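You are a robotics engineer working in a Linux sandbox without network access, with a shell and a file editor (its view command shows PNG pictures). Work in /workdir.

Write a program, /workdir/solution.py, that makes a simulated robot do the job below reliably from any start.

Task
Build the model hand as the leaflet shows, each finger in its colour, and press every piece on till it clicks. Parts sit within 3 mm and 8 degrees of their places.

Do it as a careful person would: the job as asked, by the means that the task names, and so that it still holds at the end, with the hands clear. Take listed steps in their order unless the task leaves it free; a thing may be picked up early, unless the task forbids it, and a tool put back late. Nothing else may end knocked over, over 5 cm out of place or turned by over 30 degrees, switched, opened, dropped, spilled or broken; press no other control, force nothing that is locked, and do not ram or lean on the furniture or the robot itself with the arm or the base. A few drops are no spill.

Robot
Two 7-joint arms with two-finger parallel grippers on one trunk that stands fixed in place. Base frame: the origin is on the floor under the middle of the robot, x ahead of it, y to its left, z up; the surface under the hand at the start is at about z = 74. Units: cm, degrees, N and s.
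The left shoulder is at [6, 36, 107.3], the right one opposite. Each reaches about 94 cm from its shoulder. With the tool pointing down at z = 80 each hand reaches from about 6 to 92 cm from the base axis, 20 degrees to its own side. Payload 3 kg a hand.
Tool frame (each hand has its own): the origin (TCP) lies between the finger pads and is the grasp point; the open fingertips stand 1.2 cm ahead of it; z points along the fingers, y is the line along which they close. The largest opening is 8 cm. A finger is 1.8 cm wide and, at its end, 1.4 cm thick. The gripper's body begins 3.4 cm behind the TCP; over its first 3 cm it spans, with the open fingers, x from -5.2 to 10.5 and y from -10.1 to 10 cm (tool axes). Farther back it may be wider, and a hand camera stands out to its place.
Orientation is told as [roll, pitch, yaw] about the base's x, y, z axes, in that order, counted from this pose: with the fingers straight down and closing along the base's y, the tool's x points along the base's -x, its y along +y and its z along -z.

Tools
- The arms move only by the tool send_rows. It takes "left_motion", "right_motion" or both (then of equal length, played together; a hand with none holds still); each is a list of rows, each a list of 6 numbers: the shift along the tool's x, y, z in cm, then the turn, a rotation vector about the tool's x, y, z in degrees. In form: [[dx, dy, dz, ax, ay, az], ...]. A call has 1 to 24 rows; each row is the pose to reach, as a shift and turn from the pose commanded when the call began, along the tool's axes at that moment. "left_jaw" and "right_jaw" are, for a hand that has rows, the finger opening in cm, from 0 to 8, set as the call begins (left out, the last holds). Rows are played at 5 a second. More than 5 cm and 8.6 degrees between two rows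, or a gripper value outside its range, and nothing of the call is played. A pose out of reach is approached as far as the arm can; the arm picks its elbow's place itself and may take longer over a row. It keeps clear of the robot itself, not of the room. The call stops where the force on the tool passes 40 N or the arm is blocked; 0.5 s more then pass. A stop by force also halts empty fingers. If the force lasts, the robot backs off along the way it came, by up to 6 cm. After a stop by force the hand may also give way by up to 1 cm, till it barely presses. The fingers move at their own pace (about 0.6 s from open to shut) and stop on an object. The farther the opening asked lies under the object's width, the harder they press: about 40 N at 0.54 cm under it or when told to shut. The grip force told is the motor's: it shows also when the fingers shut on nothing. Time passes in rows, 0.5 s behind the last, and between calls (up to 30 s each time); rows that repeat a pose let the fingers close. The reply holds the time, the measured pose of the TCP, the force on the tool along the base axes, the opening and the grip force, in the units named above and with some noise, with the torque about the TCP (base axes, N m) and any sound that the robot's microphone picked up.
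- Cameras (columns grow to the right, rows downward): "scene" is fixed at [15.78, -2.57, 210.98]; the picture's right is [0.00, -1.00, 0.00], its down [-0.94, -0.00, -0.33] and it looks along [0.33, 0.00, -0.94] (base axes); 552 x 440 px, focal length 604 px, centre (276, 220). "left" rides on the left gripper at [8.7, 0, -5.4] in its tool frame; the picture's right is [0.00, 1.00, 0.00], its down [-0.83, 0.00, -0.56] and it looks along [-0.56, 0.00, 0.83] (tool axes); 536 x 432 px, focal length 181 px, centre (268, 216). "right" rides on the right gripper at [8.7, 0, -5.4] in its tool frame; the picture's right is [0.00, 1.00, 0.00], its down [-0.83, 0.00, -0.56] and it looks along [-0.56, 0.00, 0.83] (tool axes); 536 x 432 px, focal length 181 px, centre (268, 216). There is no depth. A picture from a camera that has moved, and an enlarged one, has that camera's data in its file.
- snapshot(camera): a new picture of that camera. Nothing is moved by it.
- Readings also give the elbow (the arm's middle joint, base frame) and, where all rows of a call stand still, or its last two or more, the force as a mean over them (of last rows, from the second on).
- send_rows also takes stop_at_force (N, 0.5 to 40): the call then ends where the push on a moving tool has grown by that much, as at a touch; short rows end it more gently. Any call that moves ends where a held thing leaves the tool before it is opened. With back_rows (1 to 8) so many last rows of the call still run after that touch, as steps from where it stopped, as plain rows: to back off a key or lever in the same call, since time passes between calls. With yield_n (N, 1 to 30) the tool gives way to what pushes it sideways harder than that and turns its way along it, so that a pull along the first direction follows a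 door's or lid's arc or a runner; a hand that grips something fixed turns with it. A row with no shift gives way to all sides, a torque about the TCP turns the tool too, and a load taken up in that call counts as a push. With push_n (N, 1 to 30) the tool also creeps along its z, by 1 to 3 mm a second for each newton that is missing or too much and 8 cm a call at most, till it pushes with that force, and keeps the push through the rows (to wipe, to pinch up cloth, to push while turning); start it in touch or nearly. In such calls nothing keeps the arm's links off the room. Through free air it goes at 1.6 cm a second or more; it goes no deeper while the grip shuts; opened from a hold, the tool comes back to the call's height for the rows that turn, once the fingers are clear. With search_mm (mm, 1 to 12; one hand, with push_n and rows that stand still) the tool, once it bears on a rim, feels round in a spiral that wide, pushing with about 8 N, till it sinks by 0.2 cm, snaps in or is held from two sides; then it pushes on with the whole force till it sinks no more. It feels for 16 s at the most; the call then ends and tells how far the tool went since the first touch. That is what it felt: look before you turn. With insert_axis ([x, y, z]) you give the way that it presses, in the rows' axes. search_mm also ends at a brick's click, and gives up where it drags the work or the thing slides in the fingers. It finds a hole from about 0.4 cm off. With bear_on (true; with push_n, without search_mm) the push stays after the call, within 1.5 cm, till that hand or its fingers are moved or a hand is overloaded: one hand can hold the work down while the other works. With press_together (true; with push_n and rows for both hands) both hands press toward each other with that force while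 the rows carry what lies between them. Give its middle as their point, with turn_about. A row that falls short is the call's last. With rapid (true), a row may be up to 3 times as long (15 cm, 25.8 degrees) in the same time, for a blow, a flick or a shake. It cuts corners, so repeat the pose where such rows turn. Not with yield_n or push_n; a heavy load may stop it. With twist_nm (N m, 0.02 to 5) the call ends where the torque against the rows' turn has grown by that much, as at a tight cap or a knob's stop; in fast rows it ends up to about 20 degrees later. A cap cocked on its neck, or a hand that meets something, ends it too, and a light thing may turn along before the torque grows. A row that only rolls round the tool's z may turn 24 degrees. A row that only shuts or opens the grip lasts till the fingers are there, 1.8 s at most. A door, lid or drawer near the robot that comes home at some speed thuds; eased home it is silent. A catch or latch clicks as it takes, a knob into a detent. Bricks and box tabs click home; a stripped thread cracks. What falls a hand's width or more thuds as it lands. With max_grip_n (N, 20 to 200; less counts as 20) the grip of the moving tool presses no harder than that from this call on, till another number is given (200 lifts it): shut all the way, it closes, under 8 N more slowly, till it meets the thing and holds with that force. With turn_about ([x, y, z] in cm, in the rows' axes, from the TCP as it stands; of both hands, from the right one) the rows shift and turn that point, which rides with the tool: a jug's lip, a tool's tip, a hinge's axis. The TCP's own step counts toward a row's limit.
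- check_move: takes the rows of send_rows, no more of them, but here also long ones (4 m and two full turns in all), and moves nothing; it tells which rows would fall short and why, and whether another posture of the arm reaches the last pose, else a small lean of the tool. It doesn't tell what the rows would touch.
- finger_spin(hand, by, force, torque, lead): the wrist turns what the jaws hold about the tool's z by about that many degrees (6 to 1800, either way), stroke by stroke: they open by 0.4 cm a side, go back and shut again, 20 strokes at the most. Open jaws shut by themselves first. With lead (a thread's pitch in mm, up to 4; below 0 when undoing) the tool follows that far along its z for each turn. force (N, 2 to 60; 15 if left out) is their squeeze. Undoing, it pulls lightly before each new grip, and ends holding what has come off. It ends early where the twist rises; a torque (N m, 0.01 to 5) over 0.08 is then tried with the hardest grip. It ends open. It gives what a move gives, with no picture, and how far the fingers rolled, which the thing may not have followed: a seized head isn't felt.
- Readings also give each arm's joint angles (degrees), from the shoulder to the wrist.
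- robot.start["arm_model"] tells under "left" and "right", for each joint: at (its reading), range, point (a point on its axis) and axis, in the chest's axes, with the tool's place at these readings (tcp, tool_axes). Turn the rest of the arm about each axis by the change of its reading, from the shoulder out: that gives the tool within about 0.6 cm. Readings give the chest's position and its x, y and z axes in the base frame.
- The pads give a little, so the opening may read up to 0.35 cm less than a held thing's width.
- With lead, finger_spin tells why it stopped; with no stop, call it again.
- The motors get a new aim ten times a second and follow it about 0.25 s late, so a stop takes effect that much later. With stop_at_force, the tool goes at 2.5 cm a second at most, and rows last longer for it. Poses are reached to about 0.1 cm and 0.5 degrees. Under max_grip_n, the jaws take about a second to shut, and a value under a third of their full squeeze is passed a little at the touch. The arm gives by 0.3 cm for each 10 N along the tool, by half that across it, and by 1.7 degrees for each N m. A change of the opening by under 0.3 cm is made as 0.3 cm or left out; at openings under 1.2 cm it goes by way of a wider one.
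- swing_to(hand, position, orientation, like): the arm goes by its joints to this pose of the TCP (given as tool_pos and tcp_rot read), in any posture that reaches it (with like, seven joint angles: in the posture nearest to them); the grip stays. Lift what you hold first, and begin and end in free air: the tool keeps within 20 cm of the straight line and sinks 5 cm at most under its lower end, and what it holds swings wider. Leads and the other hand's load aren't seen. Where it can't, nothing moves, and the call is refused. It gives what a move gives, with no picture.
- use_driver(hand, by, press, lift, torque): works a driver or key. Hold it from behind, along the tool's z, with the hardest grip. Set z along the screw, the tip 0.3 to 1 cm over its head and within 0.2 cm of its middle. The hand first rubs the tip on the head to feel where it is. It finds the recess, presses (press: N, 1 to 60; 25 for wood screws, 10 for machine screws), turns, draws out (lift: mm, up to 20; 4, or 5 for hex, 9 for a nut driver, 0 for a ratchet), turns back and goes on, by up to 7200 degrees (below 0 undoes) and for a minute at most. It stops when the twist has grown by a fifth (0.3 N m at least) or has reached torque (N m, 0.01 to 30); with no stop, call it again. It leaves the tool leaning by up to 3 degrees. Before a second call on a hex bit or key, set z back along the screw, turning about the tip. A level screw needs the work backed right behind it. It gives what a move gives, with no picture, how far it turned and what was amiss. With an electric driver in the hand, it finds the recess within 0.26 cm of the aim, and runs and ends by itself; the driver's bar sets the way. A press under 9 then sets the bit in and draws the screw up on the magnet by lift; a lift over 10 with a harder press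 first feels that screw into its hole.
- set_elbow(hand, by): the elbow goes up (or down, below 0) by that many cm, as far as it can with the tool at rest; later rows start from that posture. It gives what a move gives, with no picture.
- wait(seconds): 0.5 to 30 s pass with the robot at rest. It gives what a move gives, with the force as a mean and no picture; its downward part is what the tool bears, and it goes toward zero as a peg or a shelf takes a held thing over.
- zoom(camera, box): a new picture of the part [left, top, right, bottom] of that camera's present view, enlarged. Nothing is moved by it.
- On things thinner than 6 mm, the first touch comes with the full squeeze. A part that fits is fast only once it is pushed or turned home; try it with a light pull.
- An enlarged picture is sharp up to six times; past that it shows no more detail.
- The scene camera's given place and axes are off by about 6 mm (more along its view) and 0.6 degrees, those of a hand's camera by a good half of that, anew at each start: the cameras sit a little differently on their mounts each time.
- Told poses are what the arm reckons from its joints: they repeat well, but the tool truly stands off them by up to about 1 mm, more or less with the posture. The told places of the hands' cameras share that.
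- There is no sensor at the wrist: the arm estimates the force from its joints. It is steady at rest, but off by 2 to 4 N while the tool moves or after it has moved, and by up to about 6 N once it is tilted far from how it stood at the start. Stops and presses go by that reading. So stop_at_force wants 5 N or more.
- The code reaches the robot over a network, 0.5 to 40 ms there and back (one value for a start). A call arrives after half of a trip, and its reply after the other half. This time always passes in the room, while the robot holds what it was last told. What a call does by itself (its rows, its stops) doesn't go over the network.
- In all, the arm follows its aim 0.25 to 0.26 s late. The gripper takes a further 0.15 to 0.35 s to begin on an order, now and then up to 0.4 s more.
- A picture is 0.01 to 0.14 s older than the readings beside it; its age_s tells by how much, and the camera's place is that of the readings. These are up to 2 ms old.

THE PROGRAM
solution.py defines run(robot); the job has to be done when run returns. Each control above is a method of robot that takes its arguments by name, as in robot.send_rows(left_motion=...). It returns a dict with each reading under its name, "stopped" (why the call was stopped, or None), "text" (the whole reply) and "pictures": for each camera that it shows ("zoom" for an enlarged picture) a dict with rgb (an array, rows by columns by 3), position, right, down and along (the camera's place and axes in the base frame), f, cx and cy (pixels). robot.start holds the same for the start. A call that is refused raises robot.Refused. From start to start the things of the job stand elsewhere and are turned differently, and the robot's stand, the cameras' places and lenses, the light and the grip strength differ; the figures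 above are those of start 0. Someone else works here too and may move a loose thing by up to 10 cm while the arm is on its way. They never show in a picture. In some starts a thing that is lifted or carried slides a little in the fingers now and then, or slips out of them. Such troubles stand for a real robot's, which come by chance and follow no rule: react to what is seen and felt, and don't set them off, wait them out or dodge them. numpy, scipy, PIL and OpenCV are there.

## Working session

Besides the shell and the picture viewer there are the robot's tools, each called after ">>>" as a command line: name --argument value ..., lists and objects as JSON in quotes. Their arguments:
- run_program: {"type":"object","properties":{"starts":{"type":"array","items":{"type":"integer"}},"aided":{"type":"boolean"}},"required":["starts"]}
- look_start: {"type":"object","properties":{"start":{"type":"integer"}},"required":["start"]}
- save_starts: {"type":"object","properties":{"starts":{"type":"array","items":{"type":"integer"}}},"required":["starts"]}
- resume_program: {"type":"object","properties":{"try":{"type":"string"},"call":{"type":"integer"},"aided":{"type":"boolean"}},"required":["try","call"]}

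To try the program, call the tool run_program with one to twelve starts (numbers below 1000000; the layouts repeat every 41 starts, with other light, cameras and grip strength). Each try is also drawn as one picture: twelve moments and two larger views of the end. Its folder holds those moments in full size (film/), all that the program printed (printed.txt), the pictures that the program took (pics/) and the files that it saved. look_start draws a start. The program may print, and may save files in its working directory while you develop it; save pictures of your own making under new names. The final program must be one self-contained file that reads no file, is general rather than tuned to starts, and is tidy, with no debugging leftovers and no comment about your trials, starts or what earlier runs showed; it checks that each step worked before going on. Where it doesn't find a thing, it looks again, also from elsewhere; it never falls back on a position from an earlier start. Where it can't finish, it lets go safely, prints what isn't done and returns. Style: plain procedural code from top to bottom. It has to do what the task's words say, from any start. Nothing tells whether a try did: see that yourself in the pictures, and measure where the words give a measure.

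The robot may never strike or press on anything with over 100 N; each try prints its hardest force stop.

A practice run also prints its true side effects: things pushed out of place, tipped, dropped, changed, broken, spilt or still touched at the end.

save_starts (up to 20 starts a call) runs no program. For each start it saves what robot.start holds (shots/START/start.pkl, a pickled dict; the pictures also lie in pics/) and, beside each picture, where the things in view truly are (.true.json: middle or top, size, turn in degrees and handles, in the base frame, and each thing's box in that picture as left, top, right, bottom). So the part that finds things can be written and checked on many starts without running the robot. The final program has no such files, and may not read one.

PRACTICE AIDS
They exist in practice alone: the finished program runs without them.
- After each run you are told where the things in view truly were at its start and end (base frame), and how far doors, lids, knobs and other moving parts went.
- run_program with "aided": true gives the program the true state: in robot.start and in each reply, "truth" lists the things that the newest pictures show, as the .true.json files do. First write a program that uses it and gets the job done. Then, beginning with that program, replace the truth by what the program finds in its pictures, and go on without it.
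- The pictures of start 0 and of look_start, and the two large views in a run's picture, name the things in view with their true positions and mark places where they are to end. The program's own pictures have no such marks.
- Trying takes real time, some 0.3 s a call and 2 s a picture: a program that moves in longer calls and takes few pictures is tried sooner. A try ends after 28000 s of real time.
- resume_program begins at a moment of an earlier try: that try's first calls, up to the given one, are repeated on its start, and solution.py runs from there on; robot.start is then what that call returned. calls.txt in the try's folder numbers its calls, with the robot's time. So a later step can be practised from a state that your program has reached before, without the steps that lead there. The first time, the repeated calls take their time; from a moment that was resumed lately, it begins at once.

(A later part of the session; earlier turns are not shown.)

```bash
cd /workdir; cat dev/p5*.py dev/p6*.py
```

```text
# ---------------------------------------------------------------- moving

# The room (cm) that a way should leave, and the least that it may.
AMPLE = 1.0
NO_WAY = (-0.3, None)
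# How far (cm) a load may stick out once it has slid in the fingers.
SAG = 3.0


class Trouble(Exception):
    """A step didn't go as it should."""


def note(job, reply):
    """Keeps the readings of a reply."""
    for hand in SIDE:
        arm = job[hand]
        attitude = Rotation.from_euler('xyz', reply[hand + '_tcp_rot'], degrees=True).as_rotvec(degrees=True)
        arm['tool'] = shift(*(arm['bias'] + reply[hand + '_tool_pos'])) @ turn(*attitude) @ DOWN
        arm['joints'], arm['gap'] = np.array(reply[hand + '_joint angles']), reply[hand + '_finger_gap']
    return reply


def rows_to(start, poses):
    """These poses as rows from the pose start; the turn keeps growing past half a circle."""
    rows = [np.zeros(6)]
    for step in np.linalg.inv(start) @ poses:
        near = turn_of(step)
        far = near - 360 * unit(near + 1e-9)
        rows.append(np.r_[step[:3, 3], min(near, far, key=lambda way: np.linalg.norm(way - rows[-1][3:]))])
    return np.array(rows[1:]).tolist()


def lean_and_yaw(T):
    """A tool's attitude as a yaw of the upright tool followed by a lean (a level rotation vector)."""
    lean = turn_of(turning((0, 0, -1), T[:3, 2]))
    return lean, heading((turn(*-lean) @ T)[:3, 1]) - 90


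def between(a, b, about=0.0):
    """Row by row from a to b: straight, leaning evenly, and rolling the way round that is nearest to about."""
    (lean_a, yaw_a), (lean_b, yaw_b) = lean_and_yaw(a), lean_and_yaw(b)
    roll = about + wrap(yaw_b - yaw_a - about)
    count = int(max(apart(a, b)[0] / 4, (np.linalg.norm(lean_b - lean_a) + abs(roll)) / 7.5)) + 1
    return [shift(*(a[:3, 3] + s * (b[:3, 3] - a[:3, 3])))
            @ turn(*(lean_a + s * (lean_b - lean_a))) @ turn(z=yaw_a + s * roll) @ DOWN
            for s in np.arange(1, count + 1) / count]


def check_load(job, hand, reply):
    """Notices a load that has gone, or that has slid down between the fingers."""
    arm = job[hand]
    if arm['load'] and arm['gap'] < 0.5:
        arm['load'] = None
        raise Trouble('it slipped out of the fingers')
    if arm['load'] and 'left the tool' in reply['text']:
        arm['sag'] = SAG
        raise Trouble('it slid down in the fingers')


def send(job, hand, poses, **options):
    """One call of rows through these poses."""
    arm = job[hand]
    reply = note(job, job['robot'].send_rows(**{hand + '_motion': rows_to(arm['tool'], poses)}, **options))
    log('send', hand, len(poses), options, arm['tool'][:3, 3], 'off', np.array(apart(arm['tool'], poses[-1])), arm['gap'], np.array(arm['joints']).round().astype(int), extra(reply))  # dbg
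    check_load(job, hand, reply)
    return reply


def follow(job, hand, poses):
    """Takes the tool through these poses, which are a row apart."""
    for k in range(0, len(poses), 23):
        stretch = poses[k:k + 23]
        reply = send(job, hand, stretch + stretch[-1:])
        distance, angle = apart(job[hand]['tool'], stretch[-1])
        if reply['stopped'] or distance > 1.5 or angle > 3:
            raise Trouble(f"the {hand} hand didn't get there: {reply['stopped'] or 'out of reach'}")


def move(job, hand, goal):
    follow(job, hand, between(job[hand]['tool'], goal))


def settle(job, hand, goal):
    """Takes out what a move has left between the tool and its goal."""
    for _ in range(2):
        distance, angle = apart(job[hand]['tool'], goal)
        if distance > 0.07 or angle > 0.4:
            move(job, hand, goal)


def feel(job, hand, goal, force):
    """Moves slowly toward the goal till something pushes back; gives how far the tool stayed short."""
    back = unit((job[hand]['tool'] - goal)[:3, 3])
    last = [shift(*(distance * back)) @ goal for distance in (0.4, 0.2, 0)]
    send(job, hand, between(job[hand]['tool'], last[0]) + last[1:], stop_at_force=force)
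    return apart(job[hand]['tool'], goal)[0]


def jaws(job, hand, opening):
    if abs(job[hand]['gap'] - opening) > 0.15:
        send(job, hand, [job[hand]['tool']], **{hand + '_jaw': float(np.clip(opening, 0, 8))})


def rooms_along(job, hand, postures):
    """The room that the arm, the fingers and their load have in each of these postures and on the way to it."""
    arm, other = job[hand], job[OTHER[hand]]
    other_limbs = limbs_at(other, other['joints'])
    cloud = np.vstack([obstacles(job, hand), gripper_cloud(other['tool'], other['load'], other['grip']),
                       *(other_limbs[:, None] + BALL)])
    parts = finger_shape(arm['gap'])
    if arm['load']:
        parts += [np.vstack([part, part + (0, 0, arm['sag'])]) for part in placed(arm['grip'], SHAPES[arm['load']])]
    bodies = solids(parts)

    def room(joints):
        T = forward(arm, joints)[0]
        return min(clearance(cloud, T, bodies), lowest(T, parts) - TABLE, body_room(job, T, cloud),
                   limb_room(job, hand, joints, cloud), cdist(limbs_at(arm, joints), other_limbs).min() - 12.5)

    rooms = np.array([room(joints) for joints in postures])
    for k in np.flatnonzero(np.minimum(rooms[:-1], rooms[1:]) < 2.5) if rooms.min() > -1 else ():
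        rooms[k + 1] = min(rooms[k + 1], *map(room, np.linspace(postures[k], postures[k + 1], 4)[1:3]))
    return rooms


def route(job, hand, goal, above, slack):
    """By rows to so far above the goal: up, across as low as there is room, and down. Gives (room, legs).
    The arm may arrive with this slack of strain over the least."""
    arm, end, cloud = job[hand], raised(goal, above), obstacles(job, hand)
    start, most = arm['tool'], posture(arm, goal)[0] + slack
    short = wrap(lean_and_yaw(goal)[1] - lean_and_yaw(start)[1])
    best = NO_WAY
    for roll in (short, short - np.copysign(360, short)):
        way = best
        for height in np.arange(min(start[2, 3], end[2, 3]), 125, 2.5):
            a, b = (raised(T, max(0, height - T[2, 3])) for T in (start, end))
            up, across, down = between(start, a), between(a, b, roll), between(b, end)
            postures = track(arm, arm['joints'], up + across + down + [goal])
            if (len(postures) > len(up + across + down) and strain_of(postures[-1]) < most
                    and all(limb_room(job, hand, joints, cloud) > -0.6 for joints in postures[len(up + across):])):
                room = rooms_along(job, hand, postures[len(up) - 1:len(up + across)]).min()
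                legs = [leg for leg, origin in ((up, start), (across, a), (down, b))
                        if len(leg) > 1 or max(apart(origin, leg[0])) > 0.01]
                way = max(way, (min(2, round(room, 1)), legs), key=rating)
            if way[0] == 2:
                break
        log('route', hand, 'roll', round(roll), 'room', way[0], 'z', round(height), 1, postures and postures[-1].round().astype(int) if way[0] < 2 else 'ok')  # dbg
        if way is not best:
            path = [T for leg in way[1] for T in leg] + [goal]
            marks = path[::-(len(path) // 24 + 1)][::-1]
            text = job['robot'].check_move(**{hand + '_motion': rows_to(start, marks)})['text']
            best = way if 'every row is in reach' in text else best
            if best is not way: log('check_move', text)  # dbg
        if best[0] >= AMPLE:
            break
    return best


def way_home(job, hand, T, joints, home):
    """From the tool pose T in this posture to a home posture, by rows as far as is good and then by the joints:
    (room, the poses from T on, the postures at which the joints take over and end)."""
    arm, home = job[hand], np.r_[home, np.clip(joints[6], *EASY[6])]
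    best = -np.inf, [T], [joints, home]
    for rise in (6, 14, 22, 18, 10, 26):
        up = between(T, raised(T, rise))
        poses = [T] + up + between(up[-1], forward(arm, home)[0])
        postures = [joints] + track(arm, joints, poses[1:])
        rooms = rooms_along(job, hand, postures)
        rooms[:len(up)] += np.maximum(0, 2 - rooms[0])
        for k in range(len(postures) - 1, -1, -2):
            room = min(1.5, rooms[:k + 1].min())
            if room > best[0]:
                room = min(room, rooms_along(job, hand, np.linspace(postures[k], home, 12)[1:]).min())
                best = max(best, (room, poses[:k + 1], [postures[k], home]), key=rating)
        if best[0] == 1.5:
            break
    return best


def detour(job, hand, goal, above):
    """By way of a home posture into the posture that suits the goal. Gives (room, legs)."""
    arm, descent = job[hand], between(goal, raised(goal, above))
    joints = posture(arm, goal)[1]
    arrival = [] if joints is None else track(arm, joints, descent)
    best = NO_WAY
    for home in HOMES:
        if len(arrival) == len(descent) and best[0] < 1.5:
            room, leaving, first = way_home(job, hand, arm['tool'], arm['joints'], home)
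            more, coming, last = way_home(job, hand, descent[-1], arrival[-1], home)
            if len(track(arm, last[0], coming[::-1])) == len(coming):
                best = max(best, (min(room, more), [leaving, first[1], *last[::-1], coming[::-1]]), key=rating)
    log('detour', hand, best[0])  # dbg
    return best


def swing(job, hand, goal):
    """Takes the arm into this posture by its joints, in shorter stages where the robot finds no way for the whole.
    False if it doesn't get there."""
    arm, share = job[hand], 1
    for _ in range(30):
        joints = arm['joints'] + share * (goal - arm['joints'])
        T = forward(arm, joints)[0]
        attitude = Rotation.from_matrix((T @ DOWN)[:3, :3]).as_euler('xyz', degrees=True)
        try:
            reply = job['robot'].swing_to(hand=hand, position=T[:3, 3].tolist(), orientation=attitude.tolist(),
                                          like=joints.tolist())
        except job['robot'].Refused:
            share /= 2
            continue
        log('swung', joints.round().astype(int), np.array(reply[hand + '_joint angles']).round().astype(int), extra(reply))  # dbg
        check_load(job, hand, note(job, reply))
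        if share == 1:
            return True
        share = 1
    return False


def find_way(job, hand, goal, above):
    """The legs of a way to so far above the goal, or None. Where rows won't do, the arm changes its posture."""
    best = route(job, hand, goal, above, 80 if job[hand]['load'] else 50)
    if best[0] < AMPLE:
        best = max(best, detour(job, hand, goal, above), key=rating)
    if best[0] < AMPLE:
        best = max(best, route(job, hand, goal, above, np.inf), key=rating)
    if best[1] is not None and (best[0] < AMPLE or len(best[1]) > 3): log('swing' if len(best[1]) > 3 else 'tight', hand, best[0], goal[:3, 3], [leg.round().astype(int) for leg in best[1] if not isinstance(leg, list)])  # dbg
    return best[1]


def take_way(job, hand, legs):
    """Goes along these legs, each a list of tool poses or a posture; False if there is no getting to the end."""
    for leg in legs or ():
        if isinstance(leg, list):
            follow(job, hand, leg)
        elif not swing(job, hand, leg):
            return False
    return legs is not None


def ease(job, hand):
    """Takes the tool a little way, by the shift or turn that eases the arm's posture most and has room."""
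    arm, best = job[hand], (np.inf, [])
    for axis in np.vstack([np.eye(3), -np.eye(3)]):
        for step in (shift(*(5 * axis)), turn(*(15 * axis))):
            poses = between(arm['tool'], raised(arm['tool'], 2) @ step)
            postures = track(arm, arm['joints'], poses)
            if len(postures) == len(poses) and rooms_along(job, hand, postures).min() > 0:
                best = min(best, (strain_of(postures[-1]), poses), key=rating)
    follow(job, hand, best[1] or between(arm['tool'], raised(arm['tool'], 2)))


def travel(job, hand, goal, above=0.0):
    """Takes the tool clear of everything to so far above the goal, if need be by way of its resting place."""
    for _ in range(4):
        if take_way(job, hand, find_way(job, hand, goal, above)):
            return
        log('no swing or way', hand)  # dbg
        if not take_way(job, hand, route(job, hand, rest_pose(hand), 0, np.inf)[1]):
            ease(job, hand)
    raise Trouble(f'no way there for the {hand} hand')


def draw_in(job, hand):
    """Brings a hand that is far out toward its shoulder, as low over the table as there is room."""
    arm = job[hand]
    span = (arm['shoulder'] - arm['tool'][:3, 3]) * (1, 1, 0)
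    beyond = np.linalg.norm(span) - 64
    for height in (0, 3, 6) if beyond > 4 else ():
        start = raised(arm['tool'], height)
        up, across = between(arm['tool'], start), between(start, shift(*(beyond * unit(span))) @ start)
        postures = track(arm, arm['joints'], up + across)[len(up):]
        count = np.argmin([strain_of(joints) - 4 * k for k, joints in enumerate(postures)] or [0]) + 1
        if postures and rooms_along(job, hand, postures[:count]).min() > 0.8:
            follow(job, hand, up + across[:count])
            return


def rest(job, hand):
    """Takes a hand out of the way."""
    if apart(job[hand]['tool'], rest_pose(hand))[0] > 2:
        travel(job, hand, rest_pose(hand))


# ---------------------------------------------------------------- looking

# For one survey after another, the camera's stations: x, distance from the middle, and slant toward the robot.
STATIONS = [((57, 21, 9), (77, 22, 0)), ((58, 30, 20), (72, 29, 0)), ((56, 12, 15), (80, 16, 0))]


def enlarged(job, hand, column, row, half):
    """A picture of the part of this hand's view that lies half a width round a pixel."""
    rows, columns = job[hand]['first']['rgb'].shape[:2]
    half = np.clip(half, 45, columns / 2) * np.array([1, rows / columns])
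    centre = np.clip((column, row), half, (columns, rows) - half)
    box = np.rint(np.r_[centre - half, centre + half]).astype(int).tolist()
    return job['robot'].zoom(camera=hand, box=box)['pictures']['zoom']


def look(job, hand, point, half, hiding=()):
    """A view of what lies within half (cm) of a point."""
    arm, lens = job[hand], job[hand]['first']
    x, y, z = apply(np.linalg.inv(arm['tool'] @ arm['camera']['mount']), point)
    picture = enlarged(job, hand, *(lens['f'] * np.array([x, y, half]) / z + (lens['cx'], lens['cy'], 0)))
    return make_view(picture, arm['gap'], arm['camera'], hiding)


def calibrate(arm, pictures):
    """Finds the camera's mount and the table's colour in it from plain pictures, the first mostly of the table."""
    nominal = {'mount': MOUNT, 'table': np.zeros(2, np.float32)}
    views = [make_view(picture, 8, nominal) for picture in pictures + [arm['first']]]
    mounts = [np.linalg.inv(MOUNT) @ mount for mount in map(true_mount, views) if mount is not None] or [np.eye(4)]
    offset = np.median([np.r_[mount[:3, 3], turn_of(mount)] for mount in mounts], 0)
    log('mount', np.array([np.r_[mount[:3, 3], turn_of(mount)] for mount in mounts]).tolist())  # dbg
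    arm['camera'] = {'mount': MOUNT @ shift(*offset[:3]) @ turn(*offset[3:]),
                     'table': np.median(views[0]['chroma'][140:250, 130:400].reshape(-1, 2), 0)}


def note_stand(job, stand):
    """Notes where the stand is, with all that is on it."""
    job['site'] = job['things']['stand'] = stand
    job['things'].update({name: places(stand)[name] for name in job['built']})


def tall_parts(job):
    """The stump and what is on it."""
    things = job['things']
    built = [part for name in job['built'] for part in placed(things[name], SHAPES[name])]
    return placed(things['stand'], STUMP) + built


def model_looks(job):
    """The parts of the model so far, in the stand's frame, by their colour."""
    shapes = {'wood': STAND_BASE, 'grey': list(STUMP[:1] if 'palm' in job['built'] else STUMP)}
    for name, T in places(np.eye(4)).items():
        if name in job['built']:
            shapes.setdefault('grey' if name == 'palm' else name[0], []).extend(placed(T, SHAPES[name]))
    return shapes


def floor_map(job, without=None):
    """The heights on which a part can lie; very high where none can."""
    under = {name: T for name, T in job['things'].items() if name not in [*PIECES, *job['built'], without]}
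    return np.where(open_table(job['edges'], under['leaflet']), height_map(under), TABLE + 30)


def survey(job):
    """Looks over the whole table with both cameras, each time from other stations, and notes where everything is."""
    stations = STATIONS[job['surveys'] % len(STATIONS)]
    job['surveys'] += 1
    wide, views = {}, []
    for hand, side in SIDE.items():
        arm, plain, tiles = job[hand], [], []
        rest(job, OTHER[hand])
        for x, y, slant in stations:
            travel(job, hand, camera_at((x, side * y, 112), 180, slant))
            jaws(job, hand, 8)
            plain.append(job['robot'].snapshot(camera=hand)['pictures'][hand])
            tiles += [enlarged(job, hand, arm['first']['cx'] + side * inward, arm['first']['cy'] - 24, 107)
                      for inward in (55, -41)]
        if 'camera' not in arm:
            calibrate(arm, plain)
        wide[hand] = [make_view(picture, 8, arm['camera']) for picture in plain]
        views += wide[hand] + [make_view(picture, 8, arm['camera']) for picture in tiles]
    keep('survey', views)  # dbg
    if job['surveys'] == 1:
        job['edges'] = {'near': 40 - min(19, table_edge(wide['right'][0], (40, -22, TABLE), (-1, 0, 0))),
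                        'left': 44 + table_edge(wide['left'][0], (52, 44, TABLE), (0, 1, 0)),
                        'right': -44 - table_edge(wide['right'][0], (52, -44, TABLE), (0, -1, 0))}
    find_all(job, views, [wide[hand][1] for hand in SIDE])
    log('surveyed', job['edges'], show(job))  # dbg
    surveyed(job)  # dbg
    if job['surveys'] < len(STATIONS) and any(name not in job['things'] for name in ('palm', *WOODEN)):
        survey(job)


def find_all(job, views, far_views):
    """Notes the poses of the leaflet, the wooden things and the loose parts, as far as these views show them."""
    before, things = job['things'], {'leaflet': find_leaflet(far_views)}
    table = open_table(job['edges'], things['leaflet'])
    hide(views, placed(things['leaflet'], SHAPES['leaflet']))
    things.update(find_wooden(views, table))
    if 'stand' not in things:
        raise Trouble("the stand doesn't show")
    if things['stand'][:3, 0] @ before.get('stand', np.eye(4))[:3, 0] < 0:
        things['stand'] = things['stand'] @ turn(z=180)
    if not job['built']:
        things['stand'] = right_way_round(things['stand'], views)
    job['things'] = things
    note_stand(job, things['stand'])
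    if 'palm' not in things:
        palm = find_palm(views, table & ~footprint(placed(things['stand'], STUMP), 0.5), floor_map(job))
        if palm is not None:
            things['palm'] = palm
    hide(views, tall_parts(job))
    things.update(find_pieces(views, [name for name in PIECES if name not in things], floor_map(job)))
    job['things'] = {**before, **things}


def overlook(job, hand, point):
    """A tool pose over a point from which the camera shows it."""
    span = (point - job[hand]['shoulder']) * (1, 1, 0)
    return tool_pose(point - unit(span) * max(0, np.linalg.norm(span) - 76), heading(span) + 180, -34)


def viewpoint(job, hand, options, most):
    """The first of these tool poses in which the arm has room and no more than this strain,
    or else the one that comes nearest to that."""
    arm, best = job[hand], NEVER
    for pose in options:
        strain, joints = posture(arm, pose)
        if best[0] > 0 and joints is not None and strain - most < best[0]:
            room = rooms_along(job, hand, [joints] + track(arm, joints, [pose @ shift(y=y) for y in (-2, 2)])).min()
            if room > -0.5:
                best = min(best, (max(0, strain - most) + 100 * max(0, 1 - room), pose), key=rating)
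    if best[1] is None:
        raise Trouble('there is no place to look from')
    return best[1]


def close_views(job, hand, T, point, half):
    """Two enlarged views of a point, from different places over the tool pose T."""
    arm, views = job[hand], []
    rest(job, OTHER[hand])
    back = np.r_[unit((arm['shoulder'] - T[:3, 3])[:2]), 0]
    for height, aside in ((half + 3, 4), (half, -1)):
        options = [shift(*(pull * back)) @ raised(base, height + more) @ shift(y=aside * way)
                   for base in (T, overlook(job, hand, point))
                   for more in (0, 4, 10, 18) for pull in (0, 3) for way in (1, -1)]
        travel(job, hand, viewpoint(job, hand, options, min(posture(arm, T)[0], 100) + 40))
        jaws(job, hand, 8)
        views.append(look(job, hand, point, half))
    return views


def inspect(job, name, hand, T):
    """Measures a part and its neighbours from close by, over the tool pose T."""
    things = job['things']
    old = things[name]
    point = middle(name, old)
    views = close_views(job, hand, T, point, 6 if name in PIECES else 11)
    keep('inspect', views, name, dict(things))  # dbg
    for other in ('long board', 'short board', 'rack'):
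        if other in things and np.linalg.norm(apply(things[other], CLOUDS[other]) - point, axis=1).min() < 5:
            spread = [0.3, 0.3, 0.01, 0.01, 0.01, 1]
            things[other] = fit(things[other], looks(other), views, spread, (0.6, 0.4, 0.2, 0.2))[1]
    if name in PIECES:
        kin = [other for other in PIECES if other[0] == name[0] and other not in job['built']]
        hide(views, tall_parts(job))
        found = find_pieces(views, kin, floor_map(job), point)
        if name not in found and any(seen[2, 2] > 0.9 for seen in found.values()):
            # From above, a standing middle joint looks like a tip.
            found = find_pieces(views, [name], floor_map(job), point) or found
        quality = float(bool(found))
        if found and name not in found and min(found) in things:
            things[name] = things[min(found)]
        elif name not in found:
            del things[name]
        things.update(found)
    elif name == 'palm':
        upright = shift(*apply(old, (0, 0, 8))[:2], TABLE + 0.3) @ turn(z=heading(old[:3, 0]))
        ways = np.eye(4), turn(z=180), shift(-3.4) @ turn(z=180)
        guesses = [T @ way for T in (old, upright) for way in ways] if old[2, 2] > 0.7 else [old]
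        quality, seen = max((fit(T, looks(name), views, [1, 1, 0.5, 6, 6, 6], (1.0, 0.7, 0.5, 0.3, 0.2, 0.1, 0.1))
                             for T in guesses), key=rating)
        things[name] = grounded(name, seen, floor_map(job, name), views)
    else:
        quality, seen = fit(old, model_looks(job), views, ON_TABLE, (1.0, 0.7, 0.5, 0.3, 0.2, 0.1, 0.1))
        things[name] = right_way_round(seen, views)
    log('inspected', name, quality, name in things and np.array(apart(old, things[name])), show(job, name))  # dbg
    if quality < 0.35 and name == 'palm':
        del things[name]
    if quality < 0.35 or name not in things:
        raise Trouble('it is not where it was seen')


def finger_leans(job):
    """How far each finger's tip stands off its place, by the line from knuckle to tip in views from either side."""
    things, sights = job['things'], {colour: [] for colour in FINGERS}
    point = apply(things['palm'], (0, 0, 12.6))
    for hand, side in SIDE.items():
        rest(job, OTHER[hand])
        options = [camera_at(point + apply(turn(z=side * bearing), (distance, 0, 3)), side * bearing + 180 + off, 62)
                   for distance in (24, 20) for bearing in (55, 48, 62) for off in (0, -8, 8)]
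        travel(job, hand, viewpoint(job, hand, options, 40))
        jaws(job, hand, 8)
        view = look(job, hand, point, 9)
        keep('model', [view], job['site'], hand)  # dbg
        for colour in FINGERS:
            across = unit(np.cross(things[colour, 'tip'][:3, 3] - view['eye'], (0, 0, 1)))
            spread, offsets = np.r_[2 * abs(across[:2]) + 0.01, 1, 0.01, 0.01, 0.01], []
            for name in ((colour, 'knuckle'), (colour, 'tip')):
                quality, T = fit(things[name], looks(name), [view], spread)
                log('lean', name, quality)  # dbg
                if quality < 0.25:
                    raise Trouble(f"the {label(name)} doesn't show in its place")
                offsets.append(across @ (T - things[name])[:3, 3])
            sights[colour].append((across[:2], 4 / 3 * (offsets[1] - offsets[0])))
    return {colour: np.linalg.solve(*zip(*pairs)) for colour, pairs in sights.items()}


def measure_grip(job, hand, view, spread):
    """Corrects the pose of the held part in the fingers from a view of it."""
    arm = job[hand]
    shapes = looks(arm['load'])
    colour_scores(view, *shapes)
    local = dict(view, eye=apply(np.linalg.inv(arm['tool']), view['eye']), axes=view['axes'] @ arm['tool'][:3, :3])
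    found = [fit(arm['grip'], shapes, [local], spread)]
    if found[0][0] < 0.6:
        shapes = {'any': SHAPES['palm']} if arm['load'] == 'palm' else shapes
        found += [fit(shift(x, 0, z) @ turn(y=angle) @ arm['grip'], shapes, [local], 2 * np.array(spread),
                      (1.0, 0.8, 0.5, 0.3, 0.2, 0.1, 0.1))
                  for x, z in ((0, 0), (0.6, 0), (-0.6, 0), (0, 0.6), (0, -0.6)) for angle in (0, -20, 20)]
    quality, grip = max([found[0]] + [(quality - 0.1, grip) for quality, grip in found[1:]], key=rating)
    keep('grip', [local], arm['load'], arm['grip'], grip)  # dbg
    log('grip', arm['load'], quality, len(found), (grip - arm['grip'])[:3, 3], turn_of(grip @ np.linalg.inv(arm['grip'])), show({'things': {arm['load']: arm['tool'] @ grip}}))  # dbg
    if quality < 0.3:
        raise Trouble("it doesn't show in the fingers as it should")
    arm['grip'] = grip
```

```bash
cd /workdir; cat dev/p7*.py dev/debug.py
```

```text
# ---------------------------------------------------------------- handling parts

def pick(job, name, plan):
    """Grips a part as planned and lifts it a little."""
    hand, T = plan['hand'], plan['tool']
    arm = job[hand]
    rest(job, OTHER[hand])
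    jaws(job, hand, plan['opening'])
    above = 2.5 if name in PIECES else 4.5
    travel(job, hand, T, above)
    settle(job, hand, raised(T, above))
    short = feel(job, hand, T, 12)
    if short < 0.35:
        jaws(job, hand, 0)
    log('picked', name, short, arm['gap'], plan['width'])  # dbg
    if short >= 0.35 or not 1.2 < arm['gap'] < plan['width'] + 0.4:
        jaws(job, hand, plan['opening'])
        move(job, hand, raised(arm['tool'], 5))
        raise Trouble('the fingers met something on the way down' if short >= 0.35 else 'the fingers shut without it')
    grip = np.linalg.inv(T) @ job['things'].pop(name)
    if name in PIECES:
        centre, squared = middle(name, grip), grip[:3, 2] * ((1, 0, 1) if abs(grip[1, 2]) < 0.7 else (0, 1, 0))
        grip = shift(centre[0], 0, centre[2]) @ turning(grip[:3, 2], squared) @ shift(*-centre) @ grip
    elif name == 'palm' and abs(grip[1, 1]) > 0.7:
        grip = turning(grip[:3, 1], (0, np.sign(grip[1, 1]), 0)) @ grip
        grip[1, 3] = 0
    miss = (np.linalg.inv(arm['tool']) @ T)[:3, 3]
    arm.update(load=name, grip=shift(miss[0], 0, miss[2]) @ grip, sag=0)
    move(job, hand, raised(arm['tool'], 3))
    draw_in(job, hand)


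def drag_palm(job, hand):
    """Slides the lying palm to a better place, with the shut fingertips pressed on its face."""
    arm, path = job[hand], plan_drag(job, hand)
    log('drag', path and (path[0][:3, 3], path[-1][:3, 3], describe(path[0]), len(path)))  # dbg
    if path is None:
        raise Trouble('it is out of reach')
    jaws(job, hand, 0)
    travel(job, hand, path[0], 2)
    feel(job, hand, raised(path[0], -0.6), 7)
    start = arm['tool']
    slide = [shift(*(T - path[0])[:3, 3]) @ start for T in path]
    send(job, hand, slide + slide[-1:], push_n=10, insert_axis=(-start[2, :3]).tolist())
    job['things']['palm'] = shift(*(arm['tool'] - start)[:2, 3]) @ job['things']['palm']
    move(job, hand, raised(arm['tool'], 4))


def fetch(job, name):
    """Looks at a part from close by, with the hand that is to take it, and picks it up; gives that hand."""
    looked = {}
    for _ in range(12):
        point = middle(name, job['things'][name])
        looked = {hand: seen for hand, seen in looked.items() if np.linalg.norm(seen - point) < 3}
        cost, plan = plan_grip(job, name, SIDE)
        if cost > 500:
            cost, plan = plan_grip(job, name, SIDE, 1400)
        log('plan', name, cost, plan and (plan['hand'], describe(plan['tool']), plan['opening']))  # dbg
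        job['trying'] = [plan] if plan else []
        hand = plan['hand'] if plan else 'left' if point[1] > 0 else 'right'
        if hand not in looked:
            looked[hand] = point
            inspect(job, name, hand, plan['tool'] if plan else overlook(job, hand, point))
        elif name == 'palm' and cost > 500 and job['things'][name][2, 2] < 0.7:
            drag_palm(job, hand)
            survey(job)
            looked = {}
        elif plan is None:
            raise Trouble('there is no way to grip it')
        else:
            pick(job, name, plan)
            job['trying'] = []
            return hand
    raise Trouble('it is not where it was seen')


def let_go(job, hand, pose):
    """Opens the fingers, leaving the load at this pose, and lifts them clear."""
    arm = job[hand]
    job['things'][arm['load']], arm['load'] = pose, None
    jaws(job, hand, arm['gap'] + 1.3)
    move(job, hand, raised(arm['tool'], 5))


def put_down(job, hand, T):
    """Sets the load on the table with the tool at the pose T, or higher if the load has slid down."""
    arm = job[hand]
    above = (2.5 if arm['load'] in PIECES else 4.0) + arm['sag']
    travel(job, hand, T, above)
    settle(job, hand, raised(T, above))
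    for force in (8, 14):
        feel(job, hand, raised(T, -0.05 if arm['load'] in PIECES else -0.5), force)
        short = arm['tool'][2, 3] - T[2, 3]
        if short < 0.4:
            break
    if short > 2 and not arm['sag']:
        arm['sag'] = SAG
        move(job, hand, raised(arm['tool'], 3))
        raise Trouble('it meets something before it is down')
    let_go(job, hand, raised(arm['tool'], -short) @ arm['grip'])


def set_aside(job, hand):
    """Lays what this hand holds on a free spot."""
    if job[hand]['load']:
        rest(job, OTHER[hand])
        T = plan_aside(job, hand)[1]
        log('aside', job[hand]['load'], T is not None and (T[:3, 3], describe(T)))  # dbg
        if T is None:
            raise Trouble('there is no free spot to lay it on')
        put_down(job, hand, T)


def hand_over(job, giver):
    """Passes the palm from the hand that holds its thumb to the other, which takes it by its faces.
    Gives the hand that has it then."""
    taker, arm = OTHER[giver], job[giver]
    plans = plan_handover(job, giver)
    log('handover', len(plans), plans and (plans[0][0][:3, 3], lean_and_yaw(plans[0][0]), lean_and_yaw(plans[0][1])))  # dbg
    if not plans:
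        return giver
    give, take = plans[0]
    travel(job, giver, give)
    settle(job, giver, give)
    jaws(job, taker, 6)
    travel(job, taker, take @ shift(z=-7))
    settle(job, taker, take @ shift(z=-7))
    if feel(job, taker, take, 12) < 0.6:
        jaws(job, taker, 0)
    log('taken', job[taker]['gap'])  # dbg
    if not 2.0 < job[taker]['gap'] < 2.8:
        jaws(job, taker, 6)
        move(job, taker, take @ shift(z=-8))
        raise Trouble("the other hand didn't get hold of it")
    job[taker].update(load='palm', grip=np.linalg.inv(take) @ give @ arm['grip'], sag=0)
    arm['load'] = None
    jaws(job, giver, 3.6)
    move(job, giver, arm['tool'] @ shift(z=-8))
    rest(job, giver)
    return taker


def sight_peg(job, name, view, across, radius):
    """Corrects the stand's place along a level direction across this view, by the outline round the place of a part.
    Gives the view set level with the model, or None if the model doesn't show there."""
    seat = places(np.eye(4))[name][:3, 3]
    parts = [(np.linalg.norm(part - seat, axis=1).min(), part) for parts in model_looks(job).values() for part in parts]
    spread = np.r_[0.5 * abs(across[:2]) + 0.01, 0.3, 0.01, 0.01, 0.01]
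    around, close = ({'any': [part for distance, part in parts if distance < limit]} for limit in (radius, 1.3))
    quality, rough = max((fit(shift(*(off * across)) @ job['site'], around, [view], spread) for off in (0, -0.6, 0.6)),
                         key=rating)
    seen = fit(rough, close, [view], spread / 4, (0.15, 0.1, 0.1))[1]
    error = (seen - job['site'])[:3, 3]
    keep('stand', [view], job['site'], seen, around)  # dbg
    log('sight', quality, error, (seen - rough)[:3, 3], show(with_things(job, {'stand': seen}), 'stand'))  # dbg
    if quality < 0.22 or np.linalg.norm(error) > 1.2:
        return None
    note_stand(job, shift(*(across * (across @ error))) @ job['site'])
    return dict(view, eye=view['eye'] + (job['site'] - seen)[:3, 3])


def line_up(job, hand, T):
    """Holds the part over its place and measures it against the model: across the fingers with
    this hand's camera, along them with the other's. Gives the tool pose that seats it, or None."""
    arm, other = job[hand], OTHER[hand]
    name = arm['load']
    height, half = (2.2, 7) if name in PIECES else (4.0, 13)
    point = apply(places(job['site'])[name], (0, 0, 2.3))
    travel(job, hand, T, height + 3)
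    held = placed(arm['tool'] @ arm['grip'], SHAPES[name])
    sight_peg(job, name, look(job, hand, point - (0, 0, 3), half, held), T[:3, 1], half)
    station = plan_watch(job, other, name, T)[1]
    eye = apply(station, MOUNT[:3, 3])
    jaws(job, other, 8)
    travel(job, other, station)
    for _ in range(3):
        move(job, hand, raised(T, height))
        fingers = placed(arm['tool'], finger_shape(arm['gap'] - 0.2, 0.1))
        near_finger = min(fingers, key=lambda part: np.linalg.norm(part.mean(0) - eye))
        view = look(job, other, point, half, [near_finger])
        view = sight_peg(job, name, view, unit(np.cross(point - eye, (0, 0, 1))), 0.75 * half)
        if view is None:
            raise Trouble('the stand has moved')
        before = arm['grip']
        measure_grip(job, hand, view, [0.4, 0.02, 0.4, 0.3, 5, 0.3])
        T = plan_seat(job, hand, name, arm['grip'], T)[1]
        if T is None or (apart(before, arm['grip'])[0] < 0.6 and apart(before, arm['grip'])[1] < 6):
            break
        travel(job, hand, T, height + 3)
    return T


def push_home(job, hand, T):
    """Lowers the held part over its peg, a little to one side after another while it bears on the peg's top,
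    and pushes. True if it clicks."""
    arm = job[hand]
    clear = 1.25 if arm['load'] in PIECES else 1.75
    for along, across in ((0, 0), (0, 1), (0, -1), (1, 0), (-1, 0), (0, 2), (0, -2),
                          (1, 1.3), (-1, -1.3), (1, -1.3), (-1, 1.3)):
        seat = shift(*(0.17 * (along * np.cross(T[:3, 1], (0, 0, 1)) + across * T[:3, 1]))) @ T
        lifted = raised(arm['tool'], max(0, T[2, 3] + clear - arm['tool'][2, 3]))
        follow(job, hand, between(arm['tool'], lifted) + between(lifted, raised(seat, clear)) + [raised(seat, clear)])
        descent = [raised(seat, height) for height in np.arange(clear - 0.2, -0.7, -0.2)]
        heard = send(job, hand, descent, stop_at_force=12)['text']
        log('lowered', along, across, (arm['tool'] - T)[:3, 3])  # dbg
        height = arm['tool'][2, 3] - T[2, 3]
        if 'snap' in heard or height < 0.65:
            break
    for force in (22, 30) if 'snap' in heard or -0.35 < height < 0.65 else ():
        heard += send(job, hand, [arm['tool']] * 8, push_n=force, insert_axis=(-T[2, :3]).tolist())['text']
        if 'snap' in heard:
            break
    log('pressed', arm['load'], describe(T), (arm['tool'] - T)[:3, 3], 'snap' in heard)  # dbg
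    return 'snap' in heard


def bring_over(job, hand, T):
    """Takes a tool that bears down on a piece level to over the pose T.
    Pressing bends the arm sideways, and the model's joints have play."""
    for _ in range(2):
        miss = (T - job[hand]['tool'])[:2, 3]
        if np.linalg.norm(miss) > 0.06:
            send(job, hand, [shift(*miss) @ job[hand]['tool']] * 2)


def press_on(job, hand, most):
    """Presses the held part into its place till it clicks; False if with this grip that takes over the most effort."""
    arm = job[hand]
    name, T = arm['load'], None
    for _ in range(2):
        cost, T = plan_seat(job, hand, name, arm['grip'], T)
        log('seat', name, cost, T is not None and describe(T))  # dbg
        T = line_up(job, hand, T) if cost < most else None
        if T is None:
            return False
        if push_home(job, hand, T):
            job['built'].append(name)
            if name in PIECES:
                bring_over(job, hand, T)
            let_go(job, hand, places(job['site'])[name])
            return True
        move(job, hand, raised(arm['tool'], 3))
    raise Trouble("it doesn't click home")


# ---------------------------------------------------------------- the job

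def clear_site(job):
    """Lays aside the pieces that the finished model would cover or keep the hands from."""
    for name in PIECES:
        if name in job['things']:
            future = with_things(job, {'model': job['site']})
            covered = clearance(apply(job['things'][name], CLOUDS[name]), job['site'], solids(STAND_BASE)) < 1
            in_the_way = covered or plan_grip(future, name, SIDE)[0] > 400
            if in_the_way and plan_grip(job, name, SIDE)[0] < (np.inf if covered else 400):
                set_aside(job, fetch(job, name))


def place_stand(job):
    """Turns the stand's thick peg toward the robot, on a site that both hands reach from all sides."""
    plan = plan_grip(job, 'stand', SIDE)[1]
    if plan is None:
        raise Trouble('there is no way to grip it')
    site = plan_site(job, plan['hand'], np.linalg.inv(plan['tool']) @ job['things']['stand'])[1]
    log('site', site is not None and site[:2, 3])  # dbg
    if site is None:
        raise Trouble('there is no free site for it')
    job['site'] = site
    clear_site(job)
    hand = fetch(job, 'stand')
    put_down(job, hand, site @ np.linalg.inv(job[hand]['grip']))
    note_stand(job, job['things']['stand'])
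    clear_site(job)


def add_part(job, name):
    """Fetches a part and presses it on; if the first grip won't do for that, it is laid down and taken anew."""
    for most in (140, 250, 600, 600):
        hand = fetch(job, name)
        if name == 'palm' and abs(job[hand]['grip'][1, 1]) < 0.7:
            hand = hand_over(job, hand)
        if press_on(job, hand, most):
            return
        set_aside(job, hand)
    raise Trouble('no grip on it will do')


def nudge(job, name, start, end):
    """Takes a finger by its tip, at the level offset start from its place, and brings it to the offset end."""
    grips = [np.linalg.inv(tool_pose((0, 0, 1.5), 0, pitch)) for pitch in (0, -25)]
    plans = [(*plan_seat(job, hand, name, grip), hand) for hand in SIDE for grip in grips]
    cost, T, hand = min(plans, key=rating)
    log('nudge', name, start, end, hand, cost, T is not None and describe(T))  # dbg
    if cost == np.inf:
        raise Trouble(f'there is no way to grip the {label(name)}')
    rest(job, OTHER[hand])
    jaws(job, hand, 3)
    travel(job, hand, shift(*start) @ T, 5)
    if feel(job, hand, shift(*start) @ T, 8) < 0.35:
        jaws(job, hand, 0)
        goal = shift(*(end - start)) @ job[hand]['tool']
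        send(job, hand, [goal] * 3, push_n=10, insert_axis=(-T[2, :3]).tolist())
        bring_over(job, hand, goal)
    jaws(job, hand, 3)
    move(job, hand, raised(T, 6))


def straighten(job):
    """Checks the finished model, and sets upright the fingers that lean in the play of their joints."""
    aims = {}
    for _ in range(4):
        leans = finger_leans(job)
        log('LEANS', list(leans.values()), 'true', true_leans(job))  # dbg
        leaning = [colour for colour in FINGERS if np.linalg.norm(leans[colour]) > 0.2]
        if not leaning:
            return
        for colour in leaning:
            start = aims.get(colour, leans[colour])
            aims[colour] = start - leans[colour]
            nudge(job, (colour, 'tip'), start, aims[colour])
    raise Trouble('a finger still leans')


def do_step(job, name):
    """One step of the leaflet. After any trouble the hands are emptied and the table is looked over again."""
    for attempt in range(10):
        try:
            if attempt or name in SHAPES and name not in job['things']:
                for hand in SIDE:
                    set_aside(job, hand)
                survey(job)
            if name == 'last check':
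                straighten(job)
            elif name not in job['things']:
                raise Trouble("it doesn't show on the table")
            elif name == 'stand':
                place_stand(job)
            elif name not in job['built']:
                add_part(job, name)
            return True
        except (Trouble, job['robot'].Refused) as trouble:
            print(f'{label(name)}: {trouble}')
            job['failed'] += job.pop('trying', [])
            log('TROUBLE', name, trouble)  # dbg
            stop_here(job)  # dbg
    return False


def run(robot):
    """Goes through the leaflet's steps, then empties the hands, takes them clear and tells what is left undone."""
    robot = recorder(robot)  # dbg
    job = {'robot': robot, 'things': {}, 'built': [], 'failed': [], 'surveys': 0}
    for hand, side in SIDE.items():
        first = robot.start['pictures'][hand]
        job[hand] = {'side': side, 'shoulder': np.add(robot.start['chest position'], (6, 36 * side, 0)), 'first': first,
                     'bias': tool_of(first)[:3, 3] - robot.start[hand + '_tool_pos'], 'load': None, 'grip': None}
        job[hand]['resting'] = limbs_at(job[hand], posture(job[hand], rest_pose(hand))[1])
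    note(job, robot.start)
    # Till the table's edges are seen, the room to the left is taken to end just past the left arm's resting place.
    job['edges'] = {'left': max(52, gripper_cloud(job['left']['tool'])[:, 1].max() + 4,
                                limbs_at(job['left'], job['left']['joints'])[:, 1].max() + 10.5)}
    job = resumed(job)  # dbg
    steps = ['stand', 'palm', *PIECES, 'last check']
    steps = steps_left(job, steps)  # dbg
    while steps and do_step(job, steps[0]):
        steps.pop(0)
        checkpoint(job, steps)  # dbg
    for action, hand in itertools.product((set_aside, rest), SIDE):
        try:
            action(job, hand)
        except (Trouble, robot.Refused) as trouble:
            print(f'{hand} hand: {trouble}')
    print('Not done: ' + ', '.join(map(label, steps)) if steps else 'The model hand is built.')
import os, pickle, time, traceback
np.set_printoptions(precision=2, suppress=True, linewidth=250)
DBG = {'calls': 0, 'time': 0.0, 'kept': 0, 'truth': {}, 'troubles': 0, 't0': time.time()}
exec(OPTIONS)

def fmt(a):
    if isinstance(a, (float, np.floating)): return '%.2f' % a
    if isinstance(a, (list, tuple)): return '(' + ' '.join(map(fmt, a)) + ')'
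    if isinstance(a, dict): return '{' + ' '.join(f'{k}:{fmt(v)}' for k, v in a.items()) + '}'
    return str(a).replace('\n', ' ')

def log(*a):
    with open('log.txt', 'a') as f: f.write('%d t%.0f r%.0f ' % (DBG['calls'], DBG['time'], time.time() - DBG['t0']) + ' '.join(map(fmt, a)) + '\n')

def extra(r): return [l for l in r['text'].split('\n') if not l.startswith(('left', 'right', 'time', 'chest'))]

def describe(T):
    yaw = heading(T[:3, 1]) - 90; f = apply(turn(z=yaw), (1, 0, 0))
    return int(round(wrap(yaw))), int(round(np.degrees(np.arctan2(T[:3, 2] @ f, -T[2, 2]))))

def tname(n):
    w = n.split(); return {'wrist': 'stand', 'printed': 'palm'}.get(w[0]) or (w[0], 'knuckle' if w[1] == 'knuckle' else 'tip' if w[2] == 'tip' else 'middle')

def show(job, only=None):
    out = []
    for n, T in job['things'].items():
        if only and n != only: continue
        c = apply(T, (0, 0, (PIECES[n][1] + (PEG if PIECES[n][2] else 0)) / 2) if n in PIECES else (-1.7, 0, 4.75) if n == 'palm' else (0, 0, 3.8))
        t = DBG['truth'].get(n)
        out.append((n if isinstance(n, str) else n[0][0] + n[1][0], c, round(heading(T[:3, 2]) + 90 if n in PIECES else heading(T[:3, 0])), round(np.degrees(np.arccos(min(1, T[2, 2]))))) + (('err', c - t['centre'], t['yaw'], t['tilt']) if t else ()))
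    return out

def keep(kind, views, *rest):
    DBG['kept'] += 1
    small = [{k: v[k] for k in ('tool', 'eye', 'axes', 'f', 'centre')} | {'rgb': cv2.imencode('.png', v['rgb'])[1], 'open': cv2.imencode('.png', v['open'].astype(np.uint8))[1],
             'table': (np.log(cv2.GaussianBlur(v['rgb'].astype(np.float32), (0, 0), 0.8)[9, 9] + 6) @ np.array([[1, 0], [-1, -1], [0, 1]]) - v['chroma'][9, 9]).astype(np.float32)} for v in views]
    pickle.dump((small, rest, dict(DBG['truth'])), open('k%03d_%s.pkl' % (DBG['calls'], kind), 'wb'))

class recorder:
    def __init__(self, robot):
        self.robot, self.start, self.Refused = robot, robot.start, robot.Refused
        if RESUME:
            import base64, zlib
            old = pickle.loads(zlib.decompress(base64.b64decode(RESUME)))[0]
            self.start = dict(robot.start, pictures={h: old[h]['first'] for h in SIDE})
    def __getattr__(self, name):
        def go(**kw):
            try: r = getattr(self.robot, name)(**kw)
            except self.Refused as e: DBG['calls'] += 1; log('REFUSED', name, e); raise
            DBG['calls'] += 1; DBG['time'] = r.get('time', DBG['time'])
            for t in r.get('truth', []):
                try: DBG['truth'][tname(t['name'])] = t
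                except Exception: pass
            return r
        return go

def checkpoint(job, steps):
    log('STEP', len(steps)); DBG['left'] = list(steps)
    pickle.dump(({k: v for k, v in job.items() if k != 'robot'}, list(steps), DBG['calls']), open('c%02d.pkl' % (17 - len(steps)), 'wb'))
    if 17 - len(steps) >= LAST: steps.clear()

def resumed(job):
    if not RESUME: return job
    import base64, zlib
    old, DBG['steps'], DBG['calls'] = pickle.loads(zlib.decompress(base64.b64decode(RESUME)))
    DBG['steps'] = [n for n in DBG['steps'] if n != 'last check'] + ['last check']
    old['robot'] = job['robot']; note(old, job['robot'].start); return old

def steps_left(job, steps):
    DBG['left'] = list(DBG.get('steps', steps)); return DBG.get('steps', steps)

def stop_here(job):
    DBG['troubles'] += 1; log(' < '.join(f'{f.name}:{f.lineno}' for f in traceback.extract_tb(__import__('sys').exc_info()[2])[::-1]))
    pickle.dump(({k: v for k, v in job.items() if k != 'robot'}, list(DBG.get('left', ['stand', 'palm', *PIECES])), DBG['calls']), open('t%03d.pkl' % DBG['calls'], 'wb'))
    if DBG['troubles'] >= PATIENCE: raise SystemExit('stopped at trouble')

def surveyed(job):
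    if job['surveys'] == 1:
        pickle.dump(({k: v for k, v in job.items() if k != 'robot'}, ['stand', 'palm', *PIECES], DBG['calls'], dict(DBG['truth'])), open('first.pkl', 'wb'))
        if LAST == 0: raise SystemExit('surveyed')

def true_leans(job):
    tr = DBG['truth']
    if 'stand' not in tr: return None
    P = places(shift(*tr['stand']['centre'][:2], TABLE) @ turn(z=tr['stand']['yaw']))
    return [np.array(tr[n]['centre']) - apply(P[n], (0, 0, PIECES[n][1] / 2)) for n in [(c, 'tip') for c in FINGERS] if n in tr], tr['stand']['centre'], tr['stand']['yaw']
```

```bash
cd /workdir; ls runs/059_start794 runs/059_start794/pics | head -30; cut -c1-330 runs/059_start794/calls.txt | head -60; cat dev/lib.py | head -80; ls tmp | head -80 | tr '\n' ' '; nproc
```

```text
runs/059_start794:
calls.txt
film
film.png
pics
printed.txt
solution.py

runs/059_start794/pics:
000_left.json
000_left.png
000_right.json
000_right.png
000_scene.json
000_scene.png
007_left.json
007_left.png
008_zoom.json
008_zoom.png
009_zoom.json
009_zoom.png
012_left.json
012_left.png
013_zoom.json
013_zoom.png
014_zoom.json
014_zoom.png
020_right.json
020_right.png
021_zoom.json
1 0.1 s check_move
2 3.8 s send_rows
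3 3.9 s check_move
4 9.2 s send_rows
5 11.0 s send_rows
6 11.0 s snapshot
7 11.0 s zoom
8 11.0 s zoom
9 11.1 s check_move
10 13.0 s send_rows
11 13.1 s snapshot
12 13.1 s zoom
13 13.1 s zoom
14 13.3 s check_move
15 16.9 s send_rows
16 16.9 s check_move
17 20.2 s send_rows
18 20.3 s snapshot
19 20.3 s zoom
20 20.3 s zoom
21 20.4 s check_move
22 22.3 s send_rows
23 22.3 s snapshot
24 22.4 s zoom
25 22.4 s zoom
26 49.8 s check_move
27 53.3 s send_rows
28 59.4 s send_rows
29 65.2 s send_rows
30 70.7 s send_rows
31 76.1 s send_rows
32 79.8 s send_rows
33 83.3 s send_rows
34 87.2 s send_rows
35 90.7 s send_rows
36 94.1 s send_rows
37 98.0 s send_rows
38 102.1 s send_rows
39 106.1 s send_rows
40 110.2 s send_rows
41 114.1 s send_rows
42 118.4 s send_rows
43 122.6 s send_rows
44 127.1 s send_rows
45 130.9 s send_rows
46 134.4 s send_rows
47 138.2 s send_rows
48 141.4 s send_rows
49 144.4 s send_rows
50 147.6 s send_rows
51 150.6 s send_rows
52 153.8 s send_rows
53 155.9 s send_rows
import glob,pickle,sys,time,json,os
def log(*a): LOG.append(a)
LOG=[]
src=''.join(open(f).read() for f in sorted(glob.glob(os.environ.get('SRC','/workdir/dev')+'/p[0-9]_*.py')))
exec(compile(src,'sol','exec'),globals())
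np.set_printoptions(precision=2,suppress=True,linewidth=170)
def rd_pose(S_,h):
    T=np.eye(4); T[:3,:3]=Rotation.from_euler('xyz',S_[h+'_tcp_rot'],degrees=True).as_matrix(); T=T@DOWN; T[:3,3]=S_[h+'_tool_pos']; return T
def tname(n):
    w=n.split(); return {'wrist':'stand','printed':'palm'}.get(w[0]) or (w[0],'knuckle' if w[1]=='knuckle' else 'tip' if w[2]=='tip' else 'middle')
def true_piece(t):
    n=tname(t['name']); L=PIECES[n][1]+(PEG if PIECES[n][2] else 0)
    return shift(*t['centre'])@turn(z=t['yaw']-90)@turn(y=t['tilt'])@shift(z=-L/2)
def draw(view,rgb,items,col=(255,0,255)):
    im=np.ascontiguousarray(rgb[:,:,::-1]).copy()
    for parts in items:
        P,_=outline(view,parts,600)
        if len(P):
            for u in project(view,P)[0]:
                if abs(u).max()<2000: cv2.circle(im,(int(round(u[0])),int(round(u[1]))),0,col,-1)
    return im
def mont(ims,cols,out='tmp/a.png',sc=1):
    ims=[cv2.resize(i,None,fx=sc,fy=sc,interpolation=cv2.INTER_AREA) if sc!=1 else i for i in ims]
    while len(ims)%cols: ims.append(ims[0]*0)
    cv2.imwrite('/workdir/'+out,np.vstack([np.hstack(ims[i:i+cols]) for i in range(0,len(ims),cols)]))
def survey_views(s):
    D=pickle.load(open(f'/workdir/runs/014_start{s}/survey.pkl','rb')); cams={}; views=[]
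    for h,S_,ps in D['views']:
        if h not in cams:
            v=make_view(ps[0],8,{'mount':MOUNT,'table':np.zeros(2,np.float32)})
            cams[h]={'mount':true_mount(v),'table':np.median(v['chroma'][140:250,130:400].reshape(-1,2),0)}
        for p in ps:
            v=make_view(p,8,cams[h]); v['rgb']=p['rgb']; views.append(v)
    return D,cams,views
def rectify(v,T,xr,yr,s):
    X,Y=np.meshgrid(np.arange(xr[0]*s,xr[1]*s)/s,np.arange(yr[1]*s,yr[0]*s,-1)/s)
    im=sample(np.ascontiguousarray(v['rgb'][:,:,::-1]),project(v,apply(T,np.dstack([X,Y,0*X])))[0])
    for x in range(int(np.ceil(xr[0])),int(xr[1])+1):
        for y in range(int(np.ceil(yr[0])),int(yr[1])+1):
            cv2.circle(im,(int((x-xr[0])*s),int((yr[1]-y)*s)),1 if x%5==0 and y%5==0 else 0,(255,255,0),-1)
    return im
def report(things,truth):
    """errors against the truth list"""
    out=[];worst=0
    for n,t in truth.items():
        k=tname(n)
        if k not in things: out.append(f'MISSING {k}'); continue
        T=things[k]
        if k=='stand': e=T[:2,3]-t['centre'][:2]; out.append('stand %s %.1f'%(e,wrap(heading(T[:,0])-t['yaw'])))
        elif k=='palm': e=apply(T,(-1.7,0,4.75))-t['centre']; out.append('palm %s yaw %.1f tilt %.1f/%d'%(e,wrap(heading(T[:,0])-t['yaw']),np.degrees(np.arccos(T[2,2])),t['tilt']))
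        else:
            L=PIECES[k][1]+(PEG if PIECES[k][2] else 0); e=apply(T,(0,0,L/2))-t['centre']; a=np.degrees(np.arccos(np.clip(T[:3,2]@true_piece(t)[:3,2],-1,1)))
            if np.linalg.norm(e)>0.55 or a>10: out.append('%s %s %s a%.0f t%d/%d'%(*k,e,a,np.degrees(np.arccos(T[2,2])),t['tilt']))
    return ' | '.join(out)

def offline_job(s):
    th,edges=pickle.load(open(f'/workdir/tmp/things{s}.pkl','rb')); S_=pickle.load(open(f'/workdir/shots/{s}/start.pkl','rb'))

    job={'things':th,'edges':edges,'built':[],'failed':[]}
    for h in SIDE: job[h]={'side':SIDE[h],'shoulder':np.array(S_['chest position'])+(6,36*SIDE[h],0),'tool':tool_pose((42,34*SIDE[h],115),0),'load':None,'grip':None,'gap':1.7}
    return job
def short(n): return n if isinstance(n,str) else n[0][0]+n[1][0]
def describe(T):
    """yaw, pitch of a tool pose"""
    yaw=heading(T[:3,1])-90; f=apply(turn(z=yaw),(1,0,0)); return int(round(wrap(yaw))),int(round(np.degrees(np.arctan2(T[:3,2]@f,-T[2,2]))))
def kept(path):
    small,rest_,truth=pickle.load(open(path if path.startswith('/') else '/workdir/runs/'+path,'rb')); views=[]
    for v in small:
        rgb=cv2.imdecode(v['rgb'],1); colour=np.log(cv2.GaussianBlur(rgb.astype(np.float32),(0,0),0.8)+6)
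        views.append(dict(v,rgb=rgb,open=cv2.imdecode(v['open'],0).astype(np.float32),light=colour.mean(2),chroma=colour[...,[0,2]]-colour[...,[1]]-v['table'],scores={}))
    return views,rest_,truth
def over(v,*items):
    """items: (parts, bgr)"""
    im=v['rgb']
    for parts,col in items: im=draw(v,im,[parts],col)[:,:,::-1]
    return np.ascontiguousarray(im[:,:,::-1])
A.txt B.txt a.png a1.txt a2.txt all.sh all1.txt all2.txt b.png base.py cal.pkl cal.py clip.py clip.txt col.py d1.py d2.py dev_bak_038 dev_bak_042 dev_bak_044 dev_bak_049 dev_bak_052 dg.py dr.py e.py e1.py e10.py e11.py e2.py e3.py e4.py e5.py e6.py e7.py e8.py e9.py ed.py f1.txt f2.txt fake.py far.py fin.py h14.png h18.png h9.png i0.txt i1.txt ip.py iv.py kin.py l1.py l2.pkl l2.py l3.py l4.py lg.sh ln.py m.py m0.png m0.txt m1.png m1.txt mg.py mg0.txt mg1.txt mg2.py mkscenes.py mont.py o1.txt o2.txt o3.txt o4.txt o5.txt o6.txt o7.txt o8.txt pa.py pa1.txt pa2.txt pf.py 2
```

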